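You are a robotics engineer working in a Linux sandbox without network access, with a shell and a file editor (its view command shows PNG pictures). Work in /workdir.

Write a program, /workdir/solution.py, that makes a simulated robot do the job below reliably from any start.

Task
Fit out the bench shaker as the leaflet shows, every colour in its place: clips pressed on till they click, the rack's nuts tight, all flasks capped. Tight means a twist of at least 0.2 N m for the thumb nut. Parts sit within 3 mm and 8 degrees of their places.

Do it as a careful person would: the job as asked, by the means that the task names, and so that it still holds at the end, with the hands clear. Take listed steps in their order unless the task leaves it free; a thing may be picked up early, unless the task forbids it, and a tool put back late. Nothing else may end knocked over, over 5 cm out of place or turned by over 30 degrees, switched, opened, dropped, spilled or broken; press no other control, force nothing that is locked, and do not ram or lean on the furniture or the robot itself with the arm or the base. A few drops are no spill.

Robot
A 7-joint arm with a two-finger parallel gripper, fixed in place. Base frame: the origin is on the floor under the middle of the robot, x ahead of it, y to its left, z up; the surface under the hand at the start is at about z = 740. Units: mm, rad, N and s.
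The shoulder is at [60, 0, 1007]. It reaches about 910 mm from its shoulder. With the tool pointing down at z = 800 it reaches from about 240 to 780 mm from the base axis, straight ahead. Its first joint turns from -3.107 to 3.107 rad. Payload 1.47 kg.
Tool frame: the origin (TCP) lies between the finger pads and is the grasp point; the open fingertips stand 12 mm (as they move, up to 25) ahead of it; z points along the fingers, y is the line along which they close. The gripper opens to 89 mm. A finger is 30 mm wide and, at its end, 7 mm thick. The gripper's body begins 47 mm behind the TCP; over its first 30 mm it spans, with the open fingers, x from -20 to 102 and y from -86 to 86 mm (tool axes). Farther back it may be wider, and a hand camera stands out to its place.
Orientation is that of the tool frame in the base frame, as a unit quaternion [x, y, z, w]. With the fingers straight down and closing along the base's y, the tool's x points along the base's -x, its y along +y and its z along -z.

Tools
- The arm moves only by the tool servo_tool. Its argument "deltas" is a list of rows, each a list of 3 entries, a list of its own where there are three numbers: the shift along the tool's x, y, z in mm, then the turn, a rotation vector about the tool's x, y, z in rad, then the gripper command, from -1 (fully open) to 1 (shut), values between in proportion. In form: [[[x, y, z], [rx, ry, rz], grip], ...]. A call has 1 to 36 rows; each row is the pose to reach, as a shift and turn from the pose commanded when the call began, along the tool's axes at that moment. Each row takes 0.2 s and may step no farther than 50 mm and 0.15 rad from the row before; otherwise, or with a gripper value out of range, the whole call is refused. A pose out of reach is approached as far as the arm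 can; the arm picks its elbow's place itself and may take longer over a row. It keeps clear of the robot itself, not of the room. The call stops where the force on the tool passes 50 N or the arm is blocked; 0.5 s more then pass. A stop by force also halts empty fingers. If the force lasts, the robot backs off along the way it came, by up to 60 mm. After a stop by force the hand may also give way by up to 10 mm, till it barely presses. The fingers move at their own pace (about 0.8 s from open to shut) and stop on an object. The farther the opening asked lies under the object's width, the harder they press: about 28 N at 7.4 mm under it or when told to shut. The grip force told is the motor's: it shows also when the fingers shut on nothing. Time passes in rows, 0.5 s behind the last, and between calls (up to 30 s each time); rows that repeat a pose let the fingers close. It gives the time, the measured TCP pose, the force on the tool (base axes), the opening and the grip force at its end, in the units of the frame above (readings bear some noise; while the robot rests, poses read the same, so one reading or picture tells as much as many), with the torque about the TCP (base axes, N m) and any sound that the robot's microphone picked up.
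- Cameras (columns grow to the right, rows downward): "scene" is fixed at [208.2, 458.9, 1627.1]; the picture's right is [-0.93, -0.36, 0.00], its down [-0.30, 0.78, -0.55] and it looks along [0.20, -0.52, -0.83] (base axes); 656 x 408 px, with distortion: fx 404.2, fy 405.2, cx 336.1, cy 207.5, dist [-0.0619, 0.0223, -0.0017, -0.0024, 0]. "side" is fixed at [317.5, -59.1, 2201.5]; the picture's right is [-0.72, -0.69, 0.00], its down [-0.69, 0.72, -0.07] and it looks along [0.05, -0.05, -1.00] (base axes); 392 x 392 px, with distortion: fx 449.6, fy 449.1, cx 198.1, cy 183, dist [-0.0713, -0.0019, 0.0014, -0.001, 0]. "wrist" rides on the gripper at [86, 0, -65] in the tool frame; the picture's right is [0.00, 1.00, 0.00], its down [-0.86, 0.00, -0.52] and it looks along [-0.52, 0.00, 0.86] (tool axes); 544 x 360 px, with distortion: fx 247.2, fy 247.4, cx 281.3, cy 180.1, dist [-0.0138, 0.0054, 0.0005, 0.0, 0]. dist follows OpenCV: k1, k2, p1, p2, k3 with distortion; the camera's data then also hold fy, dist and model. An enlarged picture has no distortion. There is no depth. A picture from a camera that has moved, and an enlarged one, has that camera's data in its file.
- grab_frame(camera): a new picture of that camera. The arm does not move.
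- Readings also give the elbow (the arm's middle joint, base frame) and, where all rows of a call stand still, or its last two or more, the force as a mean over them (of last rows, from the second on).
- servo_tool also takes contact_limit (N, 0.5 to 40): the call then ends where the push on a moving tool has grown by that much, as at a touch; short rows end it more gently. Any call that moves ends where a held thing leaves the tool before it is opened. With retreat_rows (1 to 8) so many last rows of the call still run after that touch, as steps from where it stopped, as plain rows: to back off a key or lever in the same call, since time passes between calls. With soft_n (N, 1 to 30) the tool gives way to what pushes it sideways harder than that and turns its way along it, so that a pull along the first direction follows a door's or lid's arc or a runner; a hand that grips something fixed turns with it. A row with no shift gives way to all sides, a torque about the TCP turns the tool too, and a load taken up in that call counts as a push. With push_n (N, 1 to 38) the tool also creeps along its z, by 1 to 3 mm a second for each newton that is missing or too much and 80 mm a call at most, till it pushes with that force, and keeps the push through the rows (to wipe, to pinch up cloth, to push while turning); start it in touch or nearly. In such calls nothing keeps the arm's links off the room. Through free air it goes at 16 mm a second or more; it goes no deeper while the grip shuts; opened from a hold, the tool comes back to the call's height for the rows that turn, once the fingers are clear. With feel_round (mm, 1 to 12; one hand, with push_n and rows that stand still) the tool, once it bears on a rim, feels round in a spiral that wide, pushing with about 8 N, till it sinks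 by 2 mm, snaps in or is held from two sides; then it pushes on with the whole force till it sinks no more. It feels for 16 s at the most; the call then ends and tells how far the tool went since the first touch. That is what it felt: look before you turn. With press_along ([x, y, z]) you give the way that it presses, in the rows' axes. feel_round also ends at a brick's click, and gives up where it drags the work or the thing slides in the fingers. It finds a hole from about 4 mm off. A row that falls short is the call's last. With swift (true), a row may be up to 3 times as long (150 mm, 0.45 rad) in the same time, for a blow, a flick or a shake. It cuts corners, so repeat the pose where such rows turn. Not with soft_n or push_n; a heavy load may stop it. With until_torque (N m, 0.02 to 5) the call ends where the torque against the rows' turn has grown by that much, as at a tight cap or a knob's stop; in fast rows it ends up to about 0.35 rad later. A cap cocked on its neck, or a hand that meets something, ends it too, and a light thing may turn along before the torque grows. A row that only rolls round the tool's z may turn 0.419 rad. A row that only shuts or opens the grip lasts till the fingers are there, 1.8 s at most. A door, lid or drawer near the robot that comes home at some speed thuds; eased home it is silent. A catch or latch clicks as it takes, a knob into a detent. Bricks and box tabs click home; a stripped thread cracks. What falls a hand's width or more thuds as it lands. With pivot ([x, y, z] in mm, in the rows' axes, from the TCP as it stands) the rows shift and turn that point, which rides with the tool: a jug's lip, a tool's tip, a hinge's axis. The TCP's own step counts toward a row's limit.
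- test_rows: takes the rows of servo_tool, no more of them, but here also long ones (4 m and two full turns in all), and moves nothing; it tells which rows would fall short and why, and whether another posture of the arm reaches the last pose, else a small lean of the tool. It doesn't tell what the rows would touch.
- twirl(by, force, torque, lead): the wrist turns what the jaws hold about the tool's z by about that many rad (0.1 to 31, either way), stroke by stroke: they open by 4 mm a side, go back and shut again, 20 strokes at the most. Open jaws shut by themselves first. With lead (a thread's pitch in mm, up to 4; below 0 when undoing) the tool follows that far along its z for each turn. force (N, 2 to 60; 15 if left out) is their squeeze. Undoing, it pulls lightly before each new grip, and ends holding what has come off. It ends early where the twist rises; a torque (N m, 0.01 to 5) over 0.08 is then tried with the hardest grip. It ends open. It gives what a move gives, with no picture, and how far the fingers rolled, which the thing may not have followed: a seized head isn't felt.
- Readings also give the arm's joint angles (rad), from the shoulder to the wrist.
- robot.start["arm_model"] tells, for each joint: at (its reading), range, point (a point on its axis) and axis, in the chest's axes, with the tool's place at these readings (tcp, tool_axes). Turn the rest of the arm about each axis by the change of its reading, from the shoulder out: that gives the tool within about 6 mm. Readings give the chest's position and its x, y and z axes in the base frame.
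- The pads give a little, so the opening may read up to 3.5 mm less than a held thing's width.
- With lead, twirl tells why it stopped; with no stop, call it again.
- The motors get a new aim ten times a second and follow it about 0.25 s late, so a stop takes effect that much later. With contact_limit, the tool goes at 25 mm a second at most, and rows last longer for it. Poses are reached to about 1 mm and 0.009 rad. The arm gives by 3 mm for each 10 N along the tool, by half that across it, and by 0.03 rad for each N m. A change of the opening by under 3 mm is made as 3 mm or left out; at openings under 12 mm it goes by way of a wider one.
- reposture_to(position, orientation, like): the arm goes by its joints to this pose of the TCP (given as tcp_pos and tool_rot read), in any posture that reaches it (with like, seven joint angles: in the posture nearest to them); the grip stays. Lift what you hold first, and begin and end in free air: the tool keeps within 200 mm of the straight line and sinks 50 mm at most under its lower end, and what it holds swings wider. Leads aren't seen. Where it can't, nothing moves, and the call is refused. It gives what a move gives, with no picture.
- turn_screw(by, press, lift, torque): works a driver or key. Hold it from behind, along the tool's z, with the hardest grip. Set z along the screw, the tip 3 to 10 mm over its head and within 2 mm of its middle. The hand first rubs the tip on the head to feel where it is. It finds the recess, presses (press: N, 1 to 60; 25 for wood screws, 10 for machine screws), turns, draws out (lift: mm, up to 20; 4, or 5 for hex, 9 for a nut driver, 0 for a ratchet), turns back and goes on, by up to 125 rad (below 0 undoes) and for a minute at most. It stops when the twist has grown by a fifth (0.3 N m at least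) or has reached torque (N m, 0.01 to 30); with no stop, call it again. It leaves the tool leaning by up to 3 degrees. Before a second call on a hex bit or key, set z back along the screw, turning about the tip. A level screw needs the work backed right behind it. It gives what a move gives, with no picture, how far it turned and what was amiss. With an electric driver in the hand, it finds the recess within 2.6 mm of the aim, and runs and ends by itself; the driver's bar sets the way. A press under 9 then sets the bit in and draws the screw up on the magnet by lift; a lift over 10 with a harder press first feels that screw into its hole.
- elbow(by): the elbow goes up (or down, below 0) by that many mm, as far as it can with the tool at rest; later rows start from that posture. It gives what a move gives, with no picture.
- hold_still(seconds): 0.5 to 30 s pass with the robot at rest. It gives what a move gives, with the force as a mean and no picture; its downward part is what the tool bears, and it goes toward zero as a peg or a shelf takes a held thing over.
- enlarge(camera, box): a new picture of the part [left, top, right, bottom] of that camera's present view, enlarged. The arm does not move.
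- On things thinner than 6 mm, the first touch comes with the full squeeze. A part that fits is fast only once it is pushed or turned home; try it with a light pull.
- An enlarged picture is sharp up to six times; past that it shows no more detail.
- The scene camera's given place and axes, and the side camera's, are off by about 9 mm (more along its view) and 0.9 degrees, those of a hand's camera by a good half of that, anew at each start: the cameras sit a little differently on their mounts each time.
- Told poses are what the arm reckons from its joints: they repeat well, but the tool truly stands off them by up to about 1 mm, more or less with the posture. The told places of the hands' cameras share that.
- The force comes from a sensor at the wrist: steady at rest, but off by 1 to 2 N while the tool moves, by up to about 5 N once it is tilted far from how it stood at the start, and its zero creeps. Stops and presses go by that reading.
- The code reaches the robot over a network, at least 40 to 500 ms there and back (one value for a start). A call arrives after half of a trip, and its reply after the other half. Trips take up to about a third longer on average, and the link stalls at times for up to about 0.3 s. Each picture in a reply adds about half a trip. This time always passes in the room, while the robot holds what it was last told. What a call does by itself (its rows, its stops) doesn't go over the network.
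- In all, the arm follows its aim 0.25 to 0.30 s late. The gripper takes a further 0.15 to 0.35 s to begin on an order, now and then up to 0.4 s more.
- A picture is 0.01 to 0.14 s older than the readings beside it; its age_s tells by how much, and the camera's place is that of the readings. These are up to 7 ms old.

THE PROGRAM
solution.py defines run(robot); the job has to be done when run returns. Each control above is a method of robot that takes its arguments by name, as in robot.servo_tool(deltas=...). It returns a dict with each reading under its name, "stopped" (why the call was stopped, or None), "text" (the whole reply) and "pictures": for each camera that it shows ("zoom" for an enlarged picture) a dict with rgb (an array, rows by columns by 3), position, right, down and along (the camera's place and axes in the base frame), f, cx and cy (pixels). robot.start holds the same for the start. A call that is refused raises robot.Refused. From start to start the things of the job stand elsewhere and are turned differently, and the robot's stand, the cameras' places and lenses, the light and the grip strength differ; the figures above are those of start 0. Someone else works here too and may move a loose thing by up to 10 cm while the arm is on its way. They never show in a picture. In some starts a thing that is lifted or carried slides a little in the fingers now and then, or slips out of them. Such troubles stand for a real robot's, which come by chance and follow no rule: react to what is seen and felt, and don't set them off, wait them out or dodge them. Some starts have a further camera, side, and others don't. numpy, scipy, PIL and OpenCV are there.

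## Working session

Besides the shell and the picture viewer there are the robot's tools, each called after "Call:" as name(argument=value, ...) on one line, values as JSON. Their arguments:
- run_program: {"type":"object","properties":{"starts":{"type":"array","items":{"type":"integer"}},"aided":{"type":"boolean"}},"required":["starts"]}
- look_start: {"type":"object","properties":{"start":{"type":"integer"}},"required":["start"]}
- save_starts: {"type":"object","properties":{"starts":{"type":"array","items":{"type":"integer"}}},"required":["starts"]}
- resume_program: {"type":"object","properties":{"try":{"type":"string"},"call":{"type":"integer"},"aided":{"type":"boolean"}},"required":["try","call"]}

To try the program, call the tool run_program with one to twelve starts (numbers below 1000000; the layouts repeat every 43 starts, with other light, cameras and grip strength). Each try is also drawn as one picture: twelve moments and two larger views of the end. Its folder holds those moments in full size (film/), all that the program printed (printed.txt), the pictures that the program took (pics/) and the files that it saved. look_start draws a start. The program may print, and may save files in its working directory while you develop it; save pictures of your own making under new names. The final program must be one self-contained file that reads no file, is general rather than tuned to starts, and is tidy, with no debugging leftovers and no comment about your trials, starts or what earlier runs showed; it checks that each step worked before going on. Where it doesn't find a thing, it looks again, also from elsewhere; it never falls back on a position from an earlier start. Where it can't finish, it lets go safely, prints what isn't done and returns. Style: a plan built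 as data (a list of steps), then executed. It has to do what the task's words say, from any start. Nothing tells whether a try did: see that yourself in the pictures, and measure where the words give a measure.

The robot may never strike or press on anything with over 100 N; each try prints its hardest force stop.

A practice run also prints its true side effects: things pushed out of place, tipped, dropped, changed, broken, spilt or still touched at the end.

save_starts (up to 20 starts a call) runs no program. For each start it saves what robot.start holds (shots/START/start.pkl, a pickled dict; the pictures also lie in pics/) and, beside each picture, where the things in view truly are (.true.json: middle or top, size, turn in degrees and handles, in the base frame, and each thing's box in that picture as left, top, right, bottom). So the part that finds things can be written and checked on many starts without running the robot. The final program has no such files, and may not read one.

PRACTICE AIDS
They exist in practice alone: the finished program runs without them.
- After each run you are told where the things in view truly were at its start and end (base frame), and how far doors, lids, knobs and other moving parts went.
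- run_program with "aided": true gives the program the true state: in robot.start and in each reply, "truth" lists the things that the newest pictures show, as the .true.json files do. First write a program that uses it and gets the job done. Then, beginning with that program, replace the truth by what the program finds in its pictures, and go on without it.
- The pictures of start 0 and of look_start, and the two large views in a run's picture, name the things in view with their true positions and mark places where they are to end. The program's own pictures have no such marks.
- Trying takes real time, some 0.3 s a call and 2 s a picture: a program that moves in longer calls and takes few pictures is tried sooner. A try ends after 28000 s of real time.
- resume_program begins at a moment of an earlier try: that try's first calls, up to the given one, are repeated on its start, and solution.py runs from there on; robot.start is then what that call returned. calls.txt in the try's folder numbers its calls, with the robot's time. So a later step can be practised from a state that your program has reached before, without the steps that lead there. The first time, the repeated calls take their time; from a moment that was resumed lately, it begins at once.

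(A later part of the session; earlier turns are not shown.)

```bash
cd /workdir; cat dev/src/10_geometry.py dev/src/20_shapes.py
```

```text
"""Fits out the bench shaker as its leaflet shows.

The hand camera finds the shaker, reads the leaflet and locates every part by
fitting edge models to its pictures.  The job is then built as a list of steps
and executed; each step looks before it grips, looks again before it puts down,
and checks its result.  Units are mm, rad, N and s; poses are 4 x 4 matrices.
"""
import itertools
from dataclasses import dataclass, field
from functools import lru_cache

import cv2
import numpy as np
from scipy.ndimage import gaussian_filter1d, maximum_filter
from scipy.optimize import least_squares, linear_sum_assignment
from scipy.spatial.transform import Rotation

deg = np.radians
inv = np.linalg.inv
norm = np.linalg.norm


class Trouble(Exception):
    """A step has not worked."""


# ------------------------------------------------------------------ geometry

def pose(at=(0, 0, 0), turn=(0, 0, 0)):
    matrix = np.eye(4)
    matrix[:3, :3] = Rotation.from_rotvec(turn).as_matrix()
    matrix[:3, 3] = at
    return matrix


def shift(x=0.0, y=0.0, z=0.0):
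    return pose((x, y, z))


def spin(angle):
    return pose(turn=(0, 0, angle))


def carry(frame, points):
    return np.asarray(points, float) @ frame[:3, :3].T + frame[:3, 3]


def turn_of(frame):
    return Rotation.from_matrix(frame[:3, :3]).as_rotvec()


def yaw_of(frame):
    """The heading of a frame, read from its y axis so that a lean about it does not matter."""
    return np.arctan2(-frame[0, 1], frame[1, 1])


def tilt_of(frame):
    return np.arccos(np.clip(frame[2, 2], -1, 1))


def heading(angle):
    return np.array([np.cos(angle), np.sin(angle), 0.0])


def wrapped(angle, period=2 * np.pi):
    return (angle + period / 2) % period - period / 2


def block(x, y, z):
    """A box from its three ranges, as centre, half sizes and a flag for 'round'."""
    spans = np.array([x, y, z], float)
    return [*spans.mean(1), *np.ptp(spans, axis=1) / 2, 0]


def drum(radius, z, x=0.0, y=0.0):
    """A cylinder along z, in the same form as a block."""
    return [x, y, np.mean(z), radius, radius, np.ptp(z) / 2, 1]


class Solids:
    """Blocks and drums placed in the room, for clearance and for lines of sight."""

    def __init__(self, placed):
        pairs = [(frame, solid) for frame, solids in placed for solid in solids]
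        self.axes = np.array([frame[:3, :3] for frame, _ in pairs])
        self.centre = np.array([carry(frame, solid[:3]) for frame, solid in pairs])
        self.half = np.array([solid[3:6] for _, solid in pairs])
        self.round = np.array([bool(solid[6]) for _, solid in pairs])
        self.extent = np.einsum('nij,nj->ni', np.abs(self.axes), self.half)

    def local(self, points, which=slice(None)):
        """The points in the frame of each solid: solids by points by 3."""
        return (points - self.centre[which, None]) @ self.axes[which]

    def distance(self, points, enough=30.0):
        """The least distance from the points to the solids, up to `enough`; below 0 inside."""
        reach = self.extent + enough
        near = ((self.centre + reach > points.min(0)) & (self.centre - reach < points.max(0))).all(1)
        if not near.any():
            return enough
        local = self.local(points, near)
        x, y, z = np.moveaxis(np.abs(local) - self.half[near, None], -1, 0)
        side = np.where(self.round[near, None], np.hypot(local[..., 0], local[..., 1]) - self.half[near, :1],
                        corner_distance(x, y))
        return min(corner_distance(side, z).min(), enough)

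    def hide(self, points, eye):
        """Which of the points the solids hide from the eye."""
        start = self.local(points)
        step = self.local(eye[None]) - start + 1e-9
        half = np.maximum(self.half - 0.3, 0.05)[:, None]
        cuts = np.stack([(-half - start) / step, (half - start) / step])
        enter, leave = cuts.min(0).max(-1), cuts.max(0).min(-1)
        speed = (step[..., :2] ** 2).sum(-1)
        middle = -(start[..., :2] * step[..., :2]).sum(-1) / speed
        spread = middle ** 2 - ((start[..., :2] ** 2).sum(-1) - half[..., 0] ** 2) / speed
        spread = np.where(self.round[:, None], np.sqrt(spread.clip(0)), np.inf)
        enter, leave = np.maximum(enter, middle - spread), np.minimum(leave, middle + spread)
        return (np.maximum(enter, 0) < np.minimum(leave, 1)).any(0)


def corner_distance(a, b):
    """The signed distance to a solid that ends at two faces, from those to the faces."""
    return np.hypot(a.clip(0), b.clip(0)) + np.maximum(a, b).clip(None, 0)


def skin(solids):
    """Points all over the faces of solids."""
    points = []
    for *centre, half_x, half_y, half_z, is_round in solids:
        half = np.array([half_x, half_y, half_z])
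        step = 8 if half.max() < 35 else 16
        unit = np.stack(np.meshgrid(*[np.linspace(-1, 1, int(2 * h / step) + 2) for h in half]), -1).reshape(-1, 3)
        unit = unit[np.abs(unit).max(1) == 1]
        if is_round:
            unit[:, :2] /= norm(unit[:, :2], axis=1, keepdims=True).clip(1)
        points.append(centre + unit * half)
    return np.concatenate(points)


# ------------------------------------------------------------------ shapes
# An edge is cut into pieces of five points each.  A part's frame stands in the
# middle of its foot, z up; the shaker's lies in the middle of the platform's
# top, x to the back and y to the left.

def piece_steps(pieces):
    return (np.arange(pieces * 5) + 0.5).reshape(pieces, 5, 1) / (pieces * 5)


def rim(radius, z, x=0.0, y=0.0):
    angle = 2 * np.pi * piece_steps(int(np.clip(radius * 1.6, 8, 28)))
    return np.concatenate([x + radius * np.cos(angle), y + radius * np.sin(angle), z + 0 * angle], axis=-1)


def line(start, end, piece=6.0):
    start, end = np.array(start, float), np.array(end, float)
    return start + (end - start) * piece_steps(max(int(norm(end - start) / piece), 1))


def outline(half_x, half_y, z):
    corners = [(half_x, half_y, z), (-half_x, half_y, z), (-half_x, -half_y, z), (half_x, -half_y, z)]
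    return [line(corners[k - 1], corners[k], 8.0) for k in range(4)]


@dataclass(eq=False)
class Shape:
    name: str
    solids: list                    # what the hand must keep clear of, and what blocks the view
    marks: list                     # edges that stay where they are from wherever one looks
    walls: list = ()                # round walls (radius, z, radius, z, x, y), whose outlines show
    plates: list = ()               # plates (half length, half width, z, z), whose outlines show
    paint: np.ndarray = None        # points that bear the thing's colour
    period: float = 0.0             # the least turn that leaves it unchanged; 0 if it is round

    def edges(self, eye):
        """All edges, with the outlines of the walls as seen from the eye (given in this frame)."""
        found = list(self.marks)
        for half_x, half_y, low, high in self.plates:
            facing = (eye[0] > half_x, eye[1] > half_y, eye[0] < -half_x, eye[1] < -half_y)
            found += [outline(half_x, half_y, low if facing[k] else high)[k] for k in range(4)]
        for r0, z0, r1, z1, x, y in self.walls:
            away = eye[:2] - (x, y)
            cosine = (r0 + (r1 - r0) / (z1 - z0) * (eye[2] - z0)) / max(norm(away), 1e-6)
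            if abs(cosine) < 0.9:
                for side in (-1, 1):
                    out = heading(np.arctan2(away[1], away[0]) + side * np.arccos(cosine))
                    found.append(line(out * r0 + (x, y, z0), out * r1 + (x, y, z1), 4.0))
        return np.concatenate(found)

    @property
    def corners(self):
        """The corners of the box round it."""
        solids = np.array(self.solids)
        low, high = (solids[:, :3] - solids[:, 3:6]).min(0), (solids[:, :3] + solids[:, 3:6]).max(0)
        return np.array(list(itertools.product(*zip(low, high))))


SNAP_STUDS = [(-42.0, y) for y in (117.0, 39.0, -39.0, -117.0)]
THREADED_STUDS = [(52.0, y) for y in (93.0, -93.0)]
SOCKETS = [56.0, 28.0, 0.0, -28.0, -56.0]
TRAY_DEPTH = 70.0                   # of the trays' floors under the platform
QUARTERS = [spin(k * np.pi / 2) for k in range(4)]


def make_shapes(d):
  return dict(
    SHAKER=Shape(
    'shaker',
    solids=[block((-d.hu, d.hu), (-d.hv, d.hv), (-d.thick, 0)), block((-100, 100), (-140, 140), (-74, -20)),
            *[drum(5, (0, d.sh), x, y) for x, y in SNAP_STUDS], *[drum(4, (0, d.th), x, y) for x, y in THREADED_STUDS]],
    marks=[*[rim(r, z, x, y) for x, y in SNAP_STUDS for r, z in ((5, d.sh), (d.sr, d.sh+1.5))],
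           *[rim(r, z, x+d.tu, y*d.tv) for x, y in THREADED_STUDS for r, z in ((4, d.th), (d.tr, d.th+1.1))]],
    walls=[(4, 2, 4, 20, x+d.tu, y*d.tv) for x, y in THREADED_STUDS],
    plates=[(d.hu, d.hv, -d.thick, 0)],
    paint=rim(30, 0)[:, 0], period=2 * np.pi),
    RACK=Shape(
    'rack',
    solids=[block((-d.rl, d.rl), (-d.rw, d.rw), (0, d.rb)), block((-69, 69), (-d.rp, d.rp), (0, d.rph)),
            *[drum(d.so, (0, d.rh), x) for x in SOCKETS]],
    marks=[*[rim(d.hr, d.rb, x*d.hx) for x in (-93, 93)], *[rim(r, d.rh, x*d.sx) for x in SOCKETS for r in (d.so, d.si)]],
    plates=[(d.rl, d.rw, 0, d.rb)],
    paint=np.concatenate([rim(11.6, 33, x)[::3, 0] for x in SOCKETS]), period=np.pi),
    NUT=Shape(
    'nut', solids=[drum(d.nr, (d.nz0, d.nz1)), drum(d.ni, (30, 43)), drum(d.ns, (0, 28))],
    marks=[rim(d.ni, 43), rim(d.nr, d.nz1), rim(d.nr, d.nz0), rim(d.ns, d.nf)],
    walls=[(d.nr, 29, d.nr, 41, 0, 0), (d.ns, 2, d.ns, 26, 0, 0)], paint=rim(7, 43)[:, 0]),
    CLIP=Shape(
    'clip', solids=[drum(d.cr, (0, d.ch)), *[block((side * 26.4, side * 27.6), (-8, 8), (0, d.cz)) for side in (-1, 1)],
                    *[block((-8, 8), (side * 26.4, side * 27.6), (0, d.cz)) for side in (-1, 1)]],
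    marks=[rim(d.cr, d.ch), rim(d.co, d.ch), rim(d.cr, d.cf),
           *[carry(q, line((r, -7.5, z), (r, 7.5, z), 3.0)) for q in QUARTERS for r, z in ((d.t0, d.z0), (d.t1, d.z1))]],
    paint=rim(15, 7)[:, 0], period=np.pi / 2),
    TUBE=Shape(
    'tube', solids=[drum(d.ur, (d.uz0, d.uz1)), drum(d.ui, (80, 100)), drum(d.ug, (0, 80))],
    marks=[rim(d.ui, 100), rim(d.ur, d.uz1), rim(d.ur, d.uz0)],
    walls=[(d.ur, 77, d.ur, 98, 0, 0), (d.ug, 36, d.ug, 74, 0, 0)],
    paint=np.concatenate([rim(9.5, z)[:, 0] for z in (82, 88, 94)])),
    FLASK=Shape(
    'flask', solids=[drum(d.fr, (0, d.fz)), drum(22, (0, 17)), drum(d.b0, (0, d.bz0)), drum(d.b1, (0, d.bz1)), drum(d.pr, (0, d.pz1)), drum(d.pi,(0,d.pz))],
    marks=[rim(d.pi, d.pz), rim(d.b1, d.bz1), rim(d.b0, d.bz0), rim(d.fr, d.fz), rim(d.pr,d.pz0)],
    walls=[(d.b0, d.bz0, d.b1, d.bz1, 0, 0), (d.pr, 68, d.pr, 79, 0, 0)],
    paint=rim((d.b0+d.b1)/2+.3, (d.bz0+d.bz1)/2)[:, 0]),
    CAP=Shape(
    'cap', solids=[drum(d.kr, (0, d.kz)), drum(d.ki, (0, d.kh))],
    marks=[rim(d.ki, d.kh), rim(d.kr, d.kz), rim(d.kr, d.kf)],
    walls=[(d.kr, 1, d.kr, 23, 0, 0)],
    paint=np.concatenate([rim(14.5, z)[:, 0] for z in (10, 18)] + [rim(8, 25)[:, 0]])))


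from types import SimpleNamespace
DIMS = dict(hu=85., hv=156., thick=3.4, sh=5.8, th=21.7, sr=3.5, tr=3.0, hx=1., sx=1., su=0., sv=1., tu=0., tv=1.,
            rl=105.8, rw=16.9, rb=6.2, rp=15., rph=30., so=13.4, si=9.6, rh=33., hr=4.8,
            nr=12.85, ni=11.6, nz0=29.3, nz1=41.85, ns=8., nf=0.3,
            cr=28.5, ch=7., co=5.65, cz=24., t0=28.85, z0=28., t1=29.65, z1=26.8, cf=0.,
            ur=9.5, ui=8.3, uz0=79., uz1=98.7, ug=7.9,
            fr=25.5, fz=6.5, b0=19.65, bz0=27.2, b1=14.5, bz1=42.9, pr=9.53, pi=9.53, pz=80., pz1=79., pz0=63.2,
            kr=14.2, ki=12.72, kz=23.4, kh=25., kf=0.)
globals().update(make_shapes(SimpleNamespace(**DIMS)))


# The leaflet's drawing "from above" is the fitted-out platform at a smaller scale.
DRAWING_SCALE = 0.345
DRAWING = Shape(
    'leaflet', solids=[block((-47, 285), (-118, 320), (-60, 0))],
    marks=[DRAWING_SCALE * edge for edge in (
        *[line(piece[0, 0], piece[-1, -1], 20.0) for piece in outline(85, 156, 0)],
        *[rim(20, 0, x, y)[::2] for x, y in SNAP_STUDS], *[rim(12, 0, x, y)[::2] for x, y in THREADED_STUDS])])


def tip_ahead(opening):
    """How far the fingertips stand ahead of the TCP."""
    return np.sqrt(55.0 ** 2 - (opening / 2 - 8.9) ** 2) - 30.0


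def hand_solids(opening):
    """The hand in the tool frame: fingers, links, body, camera and wrist."""
    tip, inner = tip_ahead(opening), opening / 2
    fingers = []
    for side in (-1, 1):
        fingers += [block((-15, 15), (side * inner, side * (inner + 7)), (tip - 12, tip)),
                    block((-15, 15), (side * inner, side * (inner + 14)), (tip - 45, tip - 12)),
                    block((-16, 16), (side * inner, side * (inner + 32)), (tip - 62, tip - 42)),
                    block((-12, 12), (side * 20, side * (53 + 0.42 * opening)), (tip - 90, tip - 60))]
    return fingers + [block((-20, 65), (-50, 50), (-80, -47)), block((65, 102), (-30, 30), (-110, -47)),
                      block((-58, 60), (-55, 55), (-260, -77))]


@lru_cache(maxsize=None)
def hand_skin(opening):
    return skin(hand_solids(opening))
```

```bash
cd /workdir; cat dev/src/30_vision.py
```

```text
# ------------------------------------------------------------------ pictures

def sample(image, pixels):
    """The image's values at pixel positions of any shape."""
    flat = pixels.reshape(-1, 2).astype(np.float32)
    grid = np.concatenate([flat, np.zeros((-len(flat) % 1024, 2), np.float32)]).reshape(-1, 1024, 2)
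    values = cv2.remap(image, grid, None, cv2.INTER_LINEAR).reshape(-1, image.shape[2])
    return values[:len(flat)].reshape(*pixels.shape[:-1], -1)


def edge_field(image, blur):
    """Per pixel the edge's direction as a double angle; its length nears 1 on clear edges of any contrast."""
    smooth = cv2.GaussianBlur(image, (0, 0), blur)
    gx, gy = (cv2.Sobel(smooth, cv2.CV_32F, *order, scale=1 / 8) for order in ((1, 0), (0, 1)))
    xx, yy, xy = ((a * b).mean(-1) for a, b in ((gx, gx), (gy, gy), (gx, gy)))
    floor = max(6 * np.median(xx + yy), 0.05)
    return np.dstack([xx - yy, 2 * xy]) / (xx + yy + floor)[..., None], np.sqrt(floor)


def normals_of(pixels):
    """The unit normals at the points of edge pieces in a picture."""
    along = np.gradient(pixels, axis=-2)
    along /= norm(along, axis=-1, keepdims=True) + 1e-9
    return np.stack([along[..., 1], -along[..., 0]], axis=-1)


def double_angle(normals):
    return np.stack([normals[..., 0] ** 2 - normals[..., 1] ** 2, 2 * normals[..., 0] * normals[..., 1]], axis=-1)


class View:
    """A picture of the hand camera with the poses of camera and tool."""

    def __init__(self, picture, tool, opening, mount_error):
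        self.rgb = picture['rgb'].astype(np.float32)
        self.focal, self.centre = picture['f'], np.array([picture['cx'], picture['cy']])
        axes = Rotation.from_matrix(np.transpose([picture[key] for key in ('right', 'down', 'along')]))
        self.camera = pose(picture['position'], axes.as_rotvec()) @ mount_error
        self.tool = tool
        self.hand = (tool, hand_solids(opening)[:8])
        self.fields = {}

    @property
    def eye(self):
        return self.camera[:3, 3]

    def project(self, points):
        local = (points - self.eye) @ self.camera[:3, :3]
        return self.centre + self.focal * local[..., :2] / local[..., 2:].clip(1.0)

    def scale(self, point):
        """Pixels per mm at a point."""
        return self.focal / max((point - self.eye) @ self.camera[:3, 2], 1.0)

    def shows(self, points, obstacles):
        pixels = self.project(points)
        shown = self.frames(pixels)
        shown[shown] = ~Solids([self.hand, *obstacles]).hide(points[shown], self.eye)
        return shown

    def frames(self, pixels):
        return ((pixels > 3) & (pixels < np.array(self.rgb.shape[1::-1]) - 4)).all(-1)

    def field(self, blur):
        if blur not in self.fields:
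            self.fields[blur] = edge_field(self.rgb, blur)
        return self.fields[blur]


@dataclass(eq=False)
class Thing:
    shape: Shape
    pose: np.ndarray
    colour: str = ''
    quality: float = 0.0                            # how well its edges met the last pictures, up to 1
    riders: list = field(default_factory=list)      # what is mounted on it

    @property
    def at(self):
        return self.pose[:3, 3]

    @property
    def body(self):
        return self.pose, self.shape.solids

    def move(self, new_pose):
        for rider in self.riders:
            rider.move(new_pose @ inv(self.pose) @ rider.pose)
        self.pose = new_pose

    def __str__(self):
        return f'{self.colour} {self.shape.name}'.strip()


def visible_edges(thing, view, obstacles):
    """The edge pieces of the thing and its riders that the view should show, in the thing's frame."""
    group = [thing, *thing.riders]
    edges = np.concatenate([carry(one.pose, one.shape.edges(carry(inv(one.pose), view.eye))) for one in group])
    run, sight = edges[:, 4] - edges[:, 0], edges[:, 2] - view.eye
    edges = edges[norm(np.cross(run, sight), axis=1) > 0.3 * norm(run, axis=1) * norm(sight, axis=1)]
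    shown = view.shows(edges[:, ::4].reshape(-1, 3), [*(one.body for one in group), *obstacles])
    return carry(inv(thing.pose), edges[shown.reshape(-1, 2).all(1)])


def agreement(thing, view, edges, poses, blur):
    """For each of the poses, how well each edge piece lies on an edge of the picture."""
    wanted = double_angle(normals_of(view.project(carry(thing.pose, edges))))[:, 1:4:2]
    points = np.einsum('kij,npj->knpi', poses[:, :3, :3], edges[:, 1:4:2], optimize=True) + poses[:, None, None, :3, 3]
    return (sample(view.field(blur)[0], view.project(points)) * wanted).sum(-1).mean(-1)


def edge_equations(view, points, tolerance):
    """Looks across each edge piece for the picture's edge.

    Returns by how many pixels it lies off, a weight, the piece's middle, and
    the pixels gained for each mm by which the piece moves.
    """
    pixels = view.project(points)
    normals = normals_of(pixels)
    steps = np.arange(-np.ceil(2.5 * tolerance) - 3, np.ceil(2.5 * tolerance) + 3.1, 0.5)
    profile = sample(view.rgb, pixels[:, :, None] + normals[:, :, None] * steps[:, None]).mean(1)
    slope = 2 * np.sqrt((gaussian_filter1d(profile, 1.8, axis=1, order=1, mode='nearest') ** 2).mean(-1))
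    before, here, after = slope[:, :-2], slope[:, 1:-1], slope[:, 2:]
    offsets = steps[1:-1] + 0.25 * (before - after) / np.minimum(before - 2 * here + after, -1e-9)
    peak = (here > before) & (here >= after)
    strength = here ** 2 / (here ** 2 + view.field(1.2)[1] ** 2)
    merit = np.where(peak, strength * np.exp(-0.5 * (np.where(peak, offsets, 0) / tolerance) ** 2), 0)
    best = np.arange(len(points)), merit.argmax(1)
    middle, normal = points[:, 2], normals[:, 2]
    local = (middle - view.eye) @ view.camera[:3, :3]
    depth = local[:, 2:]
    gain = np.hstack([normal, -(normal * local[:, :2]).sum(1, keepdims=True) / depth]) * view.focal / depth
    return np.where(peak[best], offsets[best], 0), merit[best], middle, gain @ view.camera[:3, :3].T


def motion_gain(frame, points, gain):
    """Pixels gained for a shift and a turn of the points in the given frame."""
    return np.hstack([gain @ frame[:3, :3], np.cross(points - frame[:3, 3], gain) @ frame[:3, :3]])


def try_offsets(thing, views, obstacles, frame, offsets, step):
    """Moves the thing by that one of the offsets (shift and turn in the frame) that suits the views best."""
    moves = np.tile(np.eye(4), (len(offsets), 1, 1))
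    moves[:, :3, :3], moves[:, :3, 3] = Rotation.from_rotvec(offsets[:, 3:]).as_matrix(), offsets[:, :3]
    poses = frame @ moves @ inv(frame) @ thing.pose
    score = -1e-6 * norm(offsets, axis=1)
    for view in views:
        edges = visible_edges(thing, view, obstacles)
        if len(edges):
            blur = max(round(0.5 * step * view.scale(thing.at), 1), 1.2)
            score = score + agreement(thing, view, edges, poses, blur).sum(1)
    thing.move(poses[score.argmax()])


def grid(*ranges):
    """All combinations of six (extent, step) ranges about zero; 0 stands for no range."""
    axes = [np.arange(-round(r[0] / r[1]), round(r[0] / r[1]) + 1) * r[1] if r else [0.0] for r in ranges]
    return np.stack(np.meshgrid(*axes), axis=-1).reshape(-1, 6)


def refine(thing, views, obstacles, spread, frame=None, tolerances=(1.2, 0.8, 0.5, 0.35, 0.25, 0.25)):
    """Fits the thing's pose to the views; `spread` tells how far it may shift and turn in the frame."""
    frame = thing.pose if frame is None else frame
    spread = np.maximum(spread, 1e-6)
    seat, change = inv(frame) @ thing.pose, np.zeros(6)
    seen = [(view, edges) for view in views if len(edges := visible_edges(thing, view, obstacles))]
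    for tolerance in tolerances:
        normal, pull = np.diag(spread ** -2.0), -change / spread ** 2
        for view, edges in seen:
            scale = view.scale(thing.at)
            offset, weight, points, gain = edge_equations(view, carry(thing.pose, edges), max(tolerance * scale, 0.8))
            gain = motion_gain(frame @ pose(change[:3]), points, gain)
            weight = weight / (0.4 ** 2 + (0.2 * scale) ** 2)
            normal, pull = normal + gain.T @ (gain * weight[:, None]), pull + gain.T @ (offset * weight)
        change = change + np.linalg.solve(normal, pull)
        thing.move(frame @ pose(change[:3], change[3:]) @ seat)
    scores = [agreement(thing, view, edges, thing.pose[None], 1.2)[0] for view, edges in seen]
    thing.quality = float(np.concatenate([np.zeros(6), *scores]).mean())


def calibrate(shaker, views):
    """Fits the shaker and the error of the camera's mount together; corrects the views and returns that error."""
    sightings = []
    for view in views:
        alone = Thing(SHAKER, shaker.pose)
        try_offsets(alone, [view], [], alone.pose, grid((24, 2), (24, 2), (16, 4), 0, 0, (0.02, 0.02)), 3.0)
        refine(alone, [view], [], [6, 6, 6, 0.02, 0.02, 0.02], tolerances=(3, 2, 1.5, 1, 0.7, 0.5))
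        if alone.quality > 0.5:
            edges = visible_edges(alone, view, [])
            offset, weight, _, _ = edge_equations(view, carry(alone.pose, edges), 0.8)
            pixels = view.project(carry(alone.pose, edges))
            normal = normals_of(pixels)[:, 2]
            sightings.append((view, edges[:, 2], pixels[:, 2] + normal * offset[:, None],
                              normal * np.sqrt(weight)[:, None] / 0.4))
    if len(sightings) < 4:
        raise Trouble('too few pictures show the shaker')
    # Unknown: the shaker's place and heading, the mount's error, and the arm's own small error in each view.
    spread = np.array([30, 30, 15, 0.1] + [7] * 3 + [0.012] * 3 + ([0.3] * 3 + [0.0012] * 3) * len(sightings))

    def unpack(scaled):
        values = scaled * spread
        return (shaker.pose @ pose(values[:3], (0, 0, values[3])),
                *[pose(six[:3], six[3:]) for six in values[4:].reshape(-1, 6)])

    def misfit(scaled):
        place, error, *wobbles = unpack(scaled)
        return np.concatenate([scaled] + [
            ((view.project(carry(view.camera @ inv(view.camera @ error @ wobble) @ place, points)) - seen) * normal).sum(1)
            for (view, points, seen, normal), wobble in zip(sightings, wobbles)])

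    place, error, *_ = unpack(least_squares(misfit, np.zeros(len(spread)), max_nfev=6).x)
    shaker.move(place)
    for view in views:
        view.camera = view.camera @ error
    return error


def search(shape, views, centre, extent, cell, count):
    """The likeliest upright poses of a shape whose foot is level with `centre`, within `extent` of it."""
    steps = np.arange(-round(extent / cell), round(extent / cell) + 1) * cell
    ground = np.stack([*np.meshgrid(steps, steps), np.zeros((len(steps),) * 2)], axis=-1) + centre
    tops = shape.edges(np.array([0, 0, 1e4]))
    tops = tops[~Solids([(np.eye(4), shape.solids)]).hide(tops[:, 2], np.array([0, 0, 150.0]))]
    levels = (tops[:, 0, 2] / 3).round()
    reach = norm(tops[..., :2], axis=-1).max()
    size = int(reach / cell) + 2
    yaws = np.arange(0, min(shape.period, np.pi), 2.5 * cell / reach) if shape.period else [0.0]
    scores = np.zeros((len(yaws), len(steps), len(steps)), np.float32)
    for level in np.unique(levels):
        edges = tops[levels == level]
        plan_field = 0
        for view in views:
            blurred = cv2.GaussianBlur(view.rgb, (0, 0), max(0.4 * cell * view.scale(centre), 0.5))
            pixels = view.project(ground + (0, 0, edges[..., 2].mean()))
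            framed = view.frames(pixels)
            if framed.any():
                plan = cv2.remap(blurred, pixels.astype(np.float32), None, cv2.INTER_LINEAR, None, cv2.BORDER_REFLECT)
                plan_field = plan_field + edge_field(plan, 0.9)[0] * framed[..., None].astype(np.float32)
        if np.isscalar(plan_field):
            return []
        for score, yaw in zip(scores, yaws):
            flat = carry(spin(yaw), edges)[..., :2] / cell
            kernel = np.zeros((2 * size + 1, 2 * size + 1, 2), np.float32)
            column, row = (flat.reshape(-1, 2).round().astype(int) + size).T
            np.add.at(kernel, (row, column), double_angle(normals_of(flat)).reshape(-1, 2))
            for k in range(2):
                score += cv2.filter2D(plan_field[..., k], -1, kernel[..., k], borderType=cv2.BORDER_CONSTANT)
    best = scores.max(0)
    rows, columns = np.nonzero(best == maximum_filter(best, int(14 / cell) | 1))
    order = np.argsort(-best[rows, columns])[:count]
    return [pose(ground[row, column], (0, 0, yaws[scores[:, row, column].argmax()]))
            for row, column in zip(rows[order], columns[order])]


def colour_of(thing, views, obstacles):
    """The median colour of the thing's painted points."""
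    points = carry(thing.pose, thing.shape.paint)
    seen = [sample(view.rgb, view.project(points))[view.shows(points, [thing.body, *obstacles])] for view in views]
    seen = np.concatenate(seen)
    return np.median(seen, axis=0) if len(seen) else np.zeros(3)


HUES = {'red': 0, 'orange': 24, 'yellow': 46, 'green': 138, 'blue': 215, 'purple': 272, 'pink': 340}
TUBE_COLOURS = ('white', 'black', 'orange', 'purple', 'pink')
FLASK_COLOURS = ('red', 'yellow', 'green', 'blue')


def colour_name(rgb, dark_grey, choices):
    """Which of the choices the colour is, or ''; `dark_grey` is the platform's colour in the same light."""
    hue, saturation, value = cv2.cvtColor(np.float32([[rgb / dark_grey]]), cv2.COLOR_RGB2HSV)[0, 0]
    if saturation < 0.19:
        name = 'white' if value > 1.5 else 'black'
        return name if name in choices else ''
    miss, name = min((abs(wrapped(hue - HUES[name], 360)), name) for name in choices if name in HUES)
    return name if miss < 28 else ''


def find_drawing(view):
    """The leaflet's drawing from above, a dark four-cornered patch on paper; None if the view does not show it."""
    bright = cv2.GaussianBlur(view.rgb, (0, 0), 0.7).max(-1)
    paper = cv2.morphologyEx(bright, cv2.MORPH_CLOSE, np.ones((int(view.focal / 3.5) | 1,) * 2))
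    lens = np.array([[view.focal, 0, view.centre[0]], [0, view.focal, view.centre[1]], [0, 0, 1]])
    corners = DRAWING_SCALE * np.array([(85, 156, 0), (85, -156, 0), (-85, -156, 0), (-85, 156, 0)], float)
    found = []
    for contour in cv2.findContours(np.uint8(bright < 0.5 * paper), cv2.RETR_LIST, cv2.CHAIN_APPROX_NONE)[0]:
        hull = cv2.convexHull(contour)
        quad = cv2.approxPolyDP(hull, 0.03 * cv2.arcLength(hull, True), True)[:, 0].astype(float)
        if len(quad) != 4 or cv2.contourArea(hull) < (view.focal / 12) ** 2:
            continue
        for first in range(4):
            _, turns, places, _ = cv2.solvePnPGeneric(corners, np.roll(quad, first, 0), lens, None,
                                                      flags=cv2.SOLVEPNP_IPPE)
            for turn, place in zip(turns, places):
                drawing = Thing(DRAWING, view.camera @ pose(place.ravel(), turn.ravel()))
                if drawing.pose[2, 0] > 0.6 and drawing.pose[2, 2] > 0 and abs(drawing.pose[2, 1]) < 0.2:
                    refine(drawing, [view], [], [15, 15, 15, 0.1, 0.1, 0.1], tolerances=(2.5, 1.5, 1, 0.6, 0.4))
                    found.append(drawing)
    return max((drawing for drawing in found if drawing.quality > 0.55), key=lambda one: one.quality, default=None)


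def read_drawing(drawing, view):
    """The colours of the tubes and of the flasks from left to right; None unless each shows once."""
    def ink(x, y, radius):
        points = carry(drawing.pose, DRAWING_SCALE * rim(radius, 0, x, y)[:, 0])
        return np.median(sample(view.rgb, view.project(points)), axis=0)

    paper = ink(0, -190, 8)
    tubes = [colour_name(ink(THREADED_STUDS[0][0], y, 3), paper / 3.5, TUBE_COLOURS) for y in SOCKETS]
    flasks = [colour_name(ink(x, y, 7), paper / 3.5, FLASK_COLOURS) for x, y in SNAP_STUDS]
    return (tubes, flasks) if set(tubes) == set(TUBE_COLOURS) and set(flasks) == set(FLASK_COLOURS) else None
```

```bash
cd /workdir; cat dev/src/40_arm.py dev/src/50_bench.py dev/src/90_run.py; cat dev/lib.py
```

```text
# ------------------------------------------------------------------ the arm

FULLY_OPEN = 88.8
FINGERS_DOWN = pose(turn=(0, np.pi, 0))
STRETCH = 638.0                     # the farthest from the shoulder that the wrist is sent


def tool_pose(at, yaw, lean=0.0):
    """The camera looks toward `yaw`; a lean above 0 raises it and points the fingers to its side."""
    return pose(at, (0, 0, yaw)) @ FINGERS_DOWN @ pose(turn=(0, lean, 0))


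class Arm:
    """Moves, grips and takes pictures.

    Ways are laid out in bearings: azimuth and radius about the shoulder, height, the hand's
    twist against the azimuth (which the last joint allows from about 0 to 2 pi), and its tilt.
    """

    def __init__(self, robot):
        self.robot = robot
        start = robot.start
        self.shoulder = np.add(start['chest position'], start['arm_model']['point'][0])
        self.grip_command = -1.0
        self.read(start)
        self.lens = start['pictures'].get('wrist') or robot.grab_frame(camera='wrist')['pictures']['wrist']
        self.mount_error = np.eye(4)
        self.mount = inv(self.tool) @ View(self.lens, self.tool, self.opening, self.mount_error).camera

    def read(self, reply):
        self.reply = reply
        self.tool = pose(reply['tcp_pos'], Rotation.from_quat(reply['tool_rot']).as_rotvec())
        self.opening = min(max(reply['opening'], 0.0), FULLY_OPEN)
        self.last_joint = reply['joint angles'][6]
        return reply

    def bearings(self, tool):
        x, y, _ = tool[:3, 3] - self.shoulder
        azimuth, yaw = np.arctan2(y, x), yaw_of(tool)
        twist = (yaw - azimuth) % (2 * np.pi)
        if tool is self.tool:
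            twist += 2 * np.pi * round((np.pi - self.last_joint - twist) / (2 * np.pi))
        return np.r_[azimuth, np.hypot(x, y), tool[2, 3], twist, turn_of(inv(tool_pose((0, 0, 0), yaw)) @ tool)]

    def pose_at(self, bearings):
        azimuth, radius, height, twist = bearings[:4]
        at = self.shoulder * (1, 1, 0) + radius * heading(azimuth) + (0, 0, height)
        return tool_pose(at, azimuth + twist) @ pose(turn=bearings[4:])

    def stretch(self, tool):
        """How far from the shoulder the wrist has to be for this pose."""
        away = carry(inv(tool), self.shoulder) + (0, 0, 247)
        return np.hypot(away[2], np.hypot(*away[:2]) - 76)

    def reaches(self, tool):
        _, radius, _, twist = self.bearings(tool)[:4]
        return self.stretch(tool) < STRETCH and radius > 200 and deg(30) < twist < deg(330)

    def way(self, corners, step=32.0, turn=0.11):
        """Poses from one set of bearings to the next, no farther apart than the step and the turn."""
        poses = []
        for start, end in zip(corners, corners[1:]):
            change = end - start
            length = norm([change[0] * max(start[1], end[1]), *change[1:3]])
            count = int(max(length / step, (abs(change[0] + change[3]) + norm(change[4:])) / turn)) + 1
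            poses += [self.pose_at(start + change * min(k / count, 1)) for k in range(1, count + 2)]
        return poses

    def follow(self, poses, **guard):
        """Goes through the poses; returns whether it got to the end without a stop."""
        aim = self.tool
        for first in range(0, len(poses), 24):
            steps = [inv(aim) @ one for one in poses[first:first + 24]]
            rows = [[step[:3, 3].tolist(), turn_of(step).tolist(), self.grip_command] for step in steps]
            if self.read(self.robot.servo_tool(deltas=rows, **guard))['stopped']:
                return False
            aim = aim @ steps[-1]
        return True

    def go(self, goal, step=20.0, **guard):
        """Goes to a pose near by and lets the arm settle there."""
        return self.follow(self.way([self.bearings(self.tool), self.bearings(goal)], step) + [goal], **guard)

    def rise(self, height):
        self.go(shift(z=height) @ self.tool)

    def grip(self, opening):
        self.grip_command = float(np.clip(1 - 2 * opening / FULLY_OPEN, -1, 1))
        self.follow([self.tool])

    def camera_at(self, eye, yaw, slope):
        """The tool's pose that puts the camera at `eye`, with the part of its picture that the
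        fingers leave free looking toward `yaw`, by `slope` off the vertical."""
        tool = tool_pose((0, 0, 0), yaw, deg(15) - slope)
        return pose(eye - carry(tool, self.mount[:3, 3])) @ tool

    def look(self, points=None):
        """A view without distortion, enlarged to the part that holds the points."""
        size = np.array(self.lens['rgb'].shape[1::-1])
        low, high = np.zeros(2), size
        if points is not None:
            local = carry(inv(self.tool @ self.mount @ self.mount_error), points)
            pixels = self.lens['f'] * local[:, :2] / local[:, 2:].clip(10) + (self.lens['cx'], self.lens['cy'])
            pixels = pixels.clip(0, size)
            span = size * np.clip(((np.ptp(pixels, axis=0) + 12) / size).max(), 0.2, 1)
            low = ((pixels.min(0) + pixels.max(0) - span) / 2).clip(0, size - span)
            high = low + span
        reply = self.read(self.robot.enlarge(camera='wrist', box=[int(value) for value in (*low, *high)]))
        return View(reply['pictures']['zoom'], self.tool, self.opening, self.mount_error)


# ------------------------------------------------------------------ the bench

@dataclass
class Handling:
    """How a kind of part is found, held and put in place.  Heights count from its foot."""
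    count: int
    least_quality: float            # of a fit that is believed
    width: float                    # between the fingers
    grip_height: float
    finger_height: float            # the fingers stay above this
    entry: float                    # from the first touch of its holder down to its place
    push: float                     # the force with which it is set down
    colours: tuple = ()
    grip_places: tuple = (0,)       # along its length


HANDLING = {
    RACK: Handling(1, 0.55, 30.0, 22, 10, 23, 8, grip_places=(0, -14, 14, -28, 28, -42, 42)),
    FLASK: Handling(4, 0.55, 22.0, 70, 56, 21, 10, FLASK_COLOURS),
    CLIP: Handling(4, 0.50, 59.5, 27.5, 14, 7, 10),
    CAP: Handling(4, 0.50, 28.4, 19, 9, 22, 10, FLASK_COLOURS),
    TUBE: Handling(5, 0.42, 19.0, 90, 79, 27, 8, TUBE_COLOURS),
    NUT: Handling(2, 0.40, 26.0, 38, 31, 9, 10),
}
JAW_ROOM = 13.0                     # how much wider than a part the fingers open
PLANE = np.array([1, 1, 0, 0, 0, 1])    # what may change for a thing that stands on a level surface


def room_cost(clearance):
    return np.inf if clearance < 1.5 else max(14 - clearance, 0) ** 2 / 8


class Bench:
    """What stands where, and the looking and travelling that depend on it."""

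    def __init__(self, robot):
        self.arm = Arm(robot)
        self.shaker = self.drawing = None
        self.parts = []
        self.load = None            # the part in the hand
        self.hold = None            # its pose in the tool frame
        self.dark_grey = None

    # -- room to move

    def obstacles(self, *without):
        things = [self.shaker, self.drawing, *self.parts]
        return [thing.body for thing in things if thing is not None and thing not in without]

    def room(self, *without):
        """A function that tells the clearance of the hand, with its load, at a pose and an opening."""
        bodies = self.obstacles(self.load, *without)
        solids = Solids(bodies) if bodies else None
        load = carry(self.hold, skin(self.load.shape.solids)) if self.load else np.zeros((0, 3))

        def clearance(tool, opening, loaded=False):
            points = hand_skin(round(opening))
            return solids.distance(carry(tool, np.vstack([points, load]) if loaded else points)) if solids else 30.0
        return clearance

    def travel(self, goal):
        """Goes to a pose by the way, up and over, that leaves the most room."""
        arm, clearance = self.arm, self.room()
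        start, end = arm.bearings(arm.tool), arm.bearings(goal)

        def raised(bearings, height):
            bearings = np.r_[bearings[:2], max(height, bearings[2]), bearings[3:]]
            while arm.stretch(arm.pose_at(bearings)) > STRETCH and bearings[1] > 300:
                bearings[1] -= 5
            return bearings

        def cost(corners):
            poses = arm.way(corners, 20.0)
            if max(map(arm.stretch, poses)) > STRETCH + 6:
                return np.inf
            room = np.array([clearance(one, arm.opening, loaded=True) for one in poses])
            return ((25 - room).clip(0) ** 2).sum() / 20 + 1000 * (room < 1).sum() + len(poses) / 4

        ways = []
        for height, inward in itertools.product((900, 950, 1000, 1050), (0, 130)):
            height += arm.shoulder[2] - 1007
            first, last = raised(start, height), raised(end, height)
            middle = raised((first + last) / 2, height)
            middle[1] = max(middle[1] - inward, 260)
            ways.append([start, first, middle, last, end])
        corners = min(ways, key=cost)
        if cost(corners) >= 1000:
            raise Trouble('there is no free way for the hand')
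        if not arm.follow(arm.way(corners) + [goal]) or norm(arm.tool[:3, 3] - goal[:3, 3]) > 5:
            raise Trouble(f'the arm has not got where it was sent ({arm.reply["stopped"] or "out of reach"})')

    def visit(self, target, twist, slope, distance):
        """Points the camera at the target, at that slope off the vertical or the nearest one that works."""
        arm, clearance = self.arm, self.room()
        yaw = arm.bearings(pose(target))[0] + deg(twist)
        for tried in sorted(range(-25, 61, 5), key=lambda one: abs(one - slope)):
            sight = heading(yaw) * np.sin(deg(tried)) - (0, 0, np.cos(deg(tried)))
            tool = arm.camera_at(target - distance * sight, yaw, deg(tried))
            if arm.reaches(tool) and clearance(tool, arm.opening, loaded=True) > 20:
                self.travel(tool)
                return True
        return False

    # -- finding things

    def find_shaker(self):
        """Looks over the bench, direction by direction, till the platform shows."""
        arm = self.arm
        level = arm.shoulder[2] - 193
        for azimuth in (10, 45, -25, 80, -60):
            self.travel(arm.pose_at(np.array([deg(azimuth), 330, level + 330, deg(32), 0, deg(-5), 0])))
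            view = arm.look()
            ahead = arm.shoulder * (1, 1, 0) + 480 * heading(deg(azimuth)) + (0, 0, level)
            found = []
            for place in search(SHAKER, [view], ahead, 450, 3.0, 6):
                faces_away = place[:2, 0] @ (place[:2, 3] - arm.shoulder[:2]) < 0
                found.append(Thing(SHAKER, place @ spin(np.pi * faces_away)))
                refine(found[-1], [view], [], [10, 10, 8, 0, 0, 0.1], tolerances=(5, 3, 2, 1.5, 1))
            best = max(found, key=lambda one: one.quality)
            if best.quality > 0.55 and view.frames(view.project(carry(best.pose, SHAKER.corners))).mean() > 0.7:
                return best
        raise Trouble('the shaker is not to be seen')

    def calibrate_camera(self):
        """Looks at the platform from all round, which tells how the camera sits on the hand."""
        views = []
        for twist, slope, distance in ((45, 35, 290), (100, 10, 270), (150, -10, 250), (180, 25, 210),
                                       (220, 5, 230), (265, 20, 260), (315, 35, 290)):
            if self.visit(self.shaker.at, twist, slope, distance):
                views.append(self.arm.look(carry(self.shaker.pose, SHAKER.corners * (0.9, 1, 0))))
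        self.arm.mount_error = calibrate(self.shaker, views)
        self.dark_grey = colour_of(self.shaker, views, [])

    def read_leaflet(self):
        """The colours of the tubes and of the flasks, from left to right."""
        for along, twist in ((-100, 320), (-100, 40), (-250, 310), (80, 50), (0, 280), (-200, 80)):
            if self.visit(carry(self.shaker.pose, (200, along, -20)), twist, 40, 380):
                drawing = find_drawing(self.arm.look())
                if drawing:
                    view = self.arm.look(carry(drawing.pose, DRAWING_SCALE * 1.5 * SHAKER.corners * (1, 1, 0)))
                    self.drawing = find_drawing(view) or self.drawing
                    colours = self.drawing and read_drawing(self.drawing, view)
                    if colours:
                        return colours
        raise Trouble('the leaflet cannot be read')

    def survey(self, centre, extent, twists):
        """Views of the ground about a point, from several sides."""
        frame = pose(centre, turn_of(self.shaker.pose))
        area = carry(frame, [(x, y, z) for x in (-extent, extent) for y in (-0.8 * extent, 0.8 * extent) for z in (0, 50)])
        return [self.arm.look(area) for twist in twists if self.visit(centre, twist, 20, 350)]

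    def spot(self, shape, views, centre, extent):
        """The parts of a shape that the views show about a point, apart from known things; the best first."""
        handling, found = HANDLING[shape], []
        for place in search(shape, views, centre, extent, 1.5 if shape is RACK else 1.0, 2 * handling.count + 6):
            part = Thing(shape, place)
            if Solids(self.obstacles()).distance(carry(place, skin(shape.solids) * (0.6, 0.6, 0.6) + (0, 0, 3))) < 0:
                continue
            refine(part, views, self.obstacles(), [3, 3, 0.7, 0, 0, 0.1 * bool(shape.period)],
                   tolerances=(2, 1.2, 0.8, 0.6))
            if handling.colours:
                part.colour = colour_name(colour_of(part, views, self.obstacles()), self.dark_grey, handling.colours)
            if part.quality > handling.least_quality and bool(part.colour) == bool(handling.colours):
                found.append(part)
        return sorted(found, key=lambda one: -one.quality)

    def take_stock(self):
        """Finds all the parts, on either side of the shaker; for what is missing it looks again, and wider."""
        for twists, extent in (((290, 180, 70), 150), ((45, 130, 230, 315), 210)):
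            areas = [carry(self.shaker.pose, (-60, side * 320, -TRAY_DEPTH)) for side in (-1, 1)]
            views = [self.survey(areas[0], extent, twists), self.survey(areas[1], extent, twists[::-1])]
            for shape, handling in HANDLING.items():
                found = [part for area, seen in zip(areas, views) for part in self.spot(shape, seen, area, extent + 60)]
                for part in sorted(found, key=lambda one: -one.quality):
                    known = self.stock(shape)
                    is_new = all(norm(one.at - part.at) > 20 and not (part.colour and one.colour == part.colour)
                                 for one in known)
                    if is_new and len(known) < handling.count:
                        self.parts.append(part)
            if all(len(self.stock(shape)) == handling.count for shape, handling in HANDLING.items()):
                return

    def stock(self, shape):
        return [part for part in self.parts if part.shape is shape]


def run(robot):
    bench = Bench(robot)
    bench.shaker = bench.find_shaker(); note('shaker', bench.shaker.at, bench.shaker.quality)
    bench.calibrate_camera(); note('cal', bench.shaker.at, np.degrees(yaw_of(bench.shaker.pose)), bench.arm.mount_error[:3,3], turn_of(bench.arm.mount_error)*1000, bench.dark_grey)
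    note(bench.read_leaflet(), carry(inv(bench.shaker.pose), bench.drawing.at), np.degrees(yaw_of(inv(bench.shaker.pose)@bench.drawing.pose)))
    bench.take_stock()
    note([(str(p), round(p.quality,2)) for p in bench.parts], len(bench.parts))
import os; os.environ["OPENBLAS_NUM_THREADS"]="1"
import glob,pickle,sys,numpy as np,cv2,time
np.set_printoptions(suppress=True,linewidth=200,precision=3)
exec(''.join(open(f).read() for f in sorted(glob.glob('/workdir/dev/src/*.py'))),globals())
TOLD=pose((86.4,-.58,-64.4)); TOLD[:3,:3]=np.array([[0,1,0],[-.8564,0,-.5163],[-.5163,0,.8564]]).T
def oldview(p,err=np.eye(4),opening=88.8):
    p=dict(p)
    if p.get('dist') is not None:
        K=np.array([[p['f'],0,p['cx']],[0,p['fy'],p['cy']],[0,0,1]]); K2=K.copy(); K2[1,1]=p['f']
        m=cv2.initUndistortRectifyMap(K,np.array(p['dist']),None,K2,p['rgb'].shape[1::-1],cv2.CV_32FC1)
        p['rgb']=cv2.remap(p['rgb'],*m,cv2.INTER_CUBIC,None,cv2.BORDER_REPLICATE)
    v=View(p,np.eye(4),p.get('opening',opening),np.eye(4)); v.tool=v.camera@inv(TOLD); v.hand=(v.tool,v.hand[1]); v.camera=v.camera@err; v.tag=p.get('tag','')
    return v
def overlay(view,things,obstacles=(),sc=2,gam=.7,crop=None,text=''):
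    im=(255*(view.rgb[:,:,::-1].clip(0,255)/255)**gam).astype(np.uint8)
    im=cv2.resize(im,None,fx=sc,fy=sc,interpolation=cv2.INTER_CUBIC)
    allp=[]
    for t in things:
        e=visible_edges(t,view,[o for o in obstacles if o[0] is not t.pose])
        if not len(e): continue
        px=(view.project(carry(t.pose,e))+.5)*sc-.5; allp.append(px.reshape(-1,2))
        for q in px[:,2]: cv2.circle(im,tuple((q*16).round().astype(int).tolist()),14,(0,0,255) if t.shape.name not in('cap','flask') else (255,0,255),-1,cv2.LINE_AA,4)
    if crop and allp:
        a=np.concatenate(allp); lo=(a.min(0)-crop).clip(0).astype(int); hi=(a.max(0)+crop).astype(int); im=im[lo[1]:hi[1],lo[0]:hi[0]]
    if view.camera[2,1]>0: im=im[::-1,::-1]
    im=im.copy(); cv2.putText(im,text,(3,14),0,.5,(0,255,255),1)
    return im
def mont(ims,cols,f='/tmp/a.png',cell=None):
    if cell: ims=[cv2.resize(i,None,fx=min(cell[0]/i.shape[1],cell[1]/i.shape[0]),fy=min(cell[0]/i.shape[1],cell[1]/i.shape[0]),interpolation=cv2.INTER_AREA) for i in ims]
    h=max(i.shape[0] for i in ims); w=max(i.shape[1] for i in ims)
    M=np.zeros(((len(ims)+cols-1)//cols*h,cols*w,3),np.uint8)
    for k,i in enumerate(ims): M[k//cols*h:k//cols*h+i.shape[0],k%cols*w:k%cols*w+i.shape[1]]=i
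    cv2.imwrite(f,M)
```

View /workdir/start0/pics/000_scene.png

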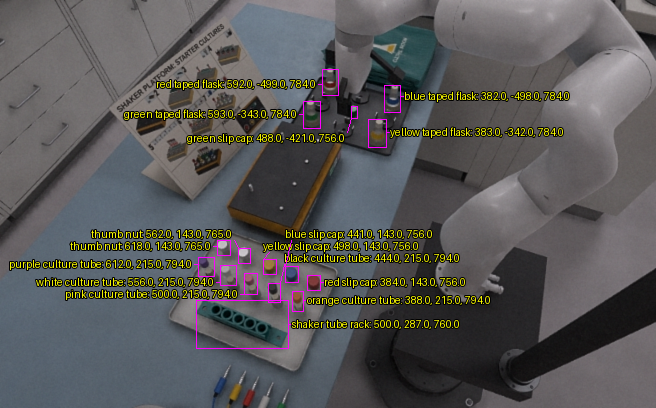

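```bash
cd /workdir; ls runs/011_start26 runs/011_start26/pics | head -30; cat runs/011_start26/log.txt; cat runs/011_start26/calls.txt; ls runs/009_start0 runs/008_start0; cat dev/ex5.py | head -120
```

```text
runs/011_start26:
calls.txt
film
film.png
log.txt
pics
printed.txt
solution.py

runs/011_start26/pics:
000_scene.json
000_scene.png
000_side.json
000_side.png
000_wrist.json
000_wrist.png
006_zoom.json
006_zoom.png
Traceback (most recent call last):
  File "solution.py", line 941, in run
    try: _run(Counter(robot))
         ~~~~^^^^^^^^^^^^^^^^
  File "solution.py", line 905, in run
    bench.shaker = bench.find_shaker(); note('shaker', bench.shaker.at, bench.shaker.quality)
                   ~~~~~~~~~~~~~~~~~^^
  File "solution.py", line 827, in find_shaker
    view = arm.look()
  File "solution.py", line 922, in _l
    v=_look(self,points); b=STATE['bench']; v.index=len(VIEWS)
  File "solution.py", line 712, in look
    reply = self.read(self.robot.enlarge(camera='wrist', box=[int(value) for value in (*low, *high)]))
  File "solution.py", line 636, in read
    self.tool = pose(reply['tcp_pos'], Rotation.from_quat(reply['tool_rot']).as_rotvec())
                     ~~~~~^^^^^^^^^^^
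KeyError: 'tcp_pos'
1 5.5 s servo_tool
2 11.2 s servo_tool
3 14.2 s servo_tool
4 14.4 s enlarge
runs/008_start0:
calls.txt
film
film.png
pics
printed.txt
shots.pkl
solution.py

runs/009_start0:
calls.txt
film
film.png
pics
printed.txt
shots.pkl
solution.py
def reach_ok(p,R,lim=632):
    z=R.apply([0,0,1]); d=np.array([60,0,1007.])-(np.array(p)-247*z); ax=d@z; return np.hypot(ax,np.sqrt(max(d@d-ax*ax,0))-76)<lim
def run(robot):
    import time
    a=Arm(robot); D=np.radians; S=np.array([60.,0])
    import builtins; 
    T={}
    for t in robot.start['truth']: T.setdefault(t['name'],[]).append(t)
    yb=D(45*round(T['shaker tube rack'][0]['yaw']/45)); U=np.array([np.cos(yb),np.sin(yb)]); V=np.array([-U[1],U[0]])
    az=lambda p: np.arctan2(p[1],p[0]-60)
    e=lambda y: np.array([np.cos(y),np.sin(y)])
    def box(tag,b=[90,0,454,240]):
        r=robot.enlarge(camera='wrist',box=b); p=r['pictures']['zoom']; p['tag']=tag; p['tcp']=a.p; p['rot']=a.R.as_quat(); p['q']=a.q; p['truth']=r.get('truth'); a.shots.append(p); return p
    C=np.array(T['pink culture tube'][0]['centre'][:2])+60*U-315*V
    a.go([*a.p[:2],1130])
    a.go([*(S+340*e(D(10))),1130],D(30)); a.frame('wide')
    if yb==0:
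        print(robot.test_rows(deltas=[[[0,0,100],[0,0,0],-1],[[-600,0,100],[0,0,0],-1],[[0,0,0],[0,0,1.5],-1],[[0,0,0],[0,0,0],-1]]))
        print(robot.test_rows(deltas=[[[0,0,100],[0,0,0],-1]]))
    for psi,pitch,z,back in [(40,-15,985,70),(110,20,990,-30),(180,25,1000,0),(180,0,930,0),(250,0,970,20),(320,-15,985,70)]:
        yaw=az(C)+D(psi); a.go([*(C-30*U-back*e(yaw)),z],yaw,D(pitch)); a.frame('cal')
    yaw=yb-D(30); yaw=az(C)-D(20); a.go([*(C-120*U+20*V),1040],yaw,D(-15)); a.frame('leaf'); a.zoom([*(C+200*U-90*V),800],110,'leaf')
    def hover(t,w,h,yaw,half):
        c=np.array([*t['centre'][:2],t['foot_top_z'][1]])
        for pitch,y in [(0,yaw)]+[(D(k),az(c)+np.pi) for k in (10,20,30,40,50,58)]:
            R=ori(y,pitch); p=c+[0,0,h]-R.apply([0,0,22])
            if reach_ok(p,R) and reach_ok(p+[0,0,60],R): break
        a.go([*a.p[:2],max(a.p[2],p[2]+30,885)],a.yaw(),a.pitch,g=1-2*w/88.8) if a.p[2]<880 else None
        a.go([*p[:2],max(p[2],885)],y,pitch,g=1-2*w/88.8); a.pitch=pitch
        if p[2]<885: a.go(p,y,pitch)
        q=a.zoom(c-[0,0,10],half,'hover '+t['name']); q['thing']=t; q['opening']=w
    for side in (-1,1):
        c=C-60*U+side*315*V; r=np.linalg.norm(c-S); c=S+(c-S)*min(1,600/r)
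        a.go([*a.p[:2],1010] if np.linalg.norm(a.p[:2]-S)<600 else [*(S+550*e(az(a.p))),1010],a.yaw())
        for psi in (270,90):
            yaw=az(c)+D(psi); a.go([*(c-64*e(yaw)),1010],yaw); box('tray')
        a.pitch=0
        if side<0:
            f=[np.array(T[k+' taped flask'][0]['centre'][:2]) for k in ('yellow','green','red','blue')]
            for i,yw in ((0,90),(1,180),(3,180)):
                hover(dict(name='clip',centre=list((f[i]+f[(i+1)%4])/2),foot_top_z=[744,771]),72,75,yb+D(yw),55)
            hover(T['green slip cap'][0],44,70,yb+D(150),35)
            for k in ('yellow','red'): hover(T[k+' taped flask'][0],40,30,yb+D(150),50)
        else:
            hover(T['shaker tube rack'][0],44,90,yb+D(180),130)
            for k in ('white','black','purple'): hover(T[k+' culture tube'][0],36,30,yb+D(90),30)
            for t in T['thumb nut']: hover(t,40,45,yb+D(270),35)
            hover(T['red slip cap'][0],44,60,yb+D(270),35)
    a.shots[0]['truth']=robot.start['truth']; a.shots[0]['bench']=(C,yb)
    a.save()
```

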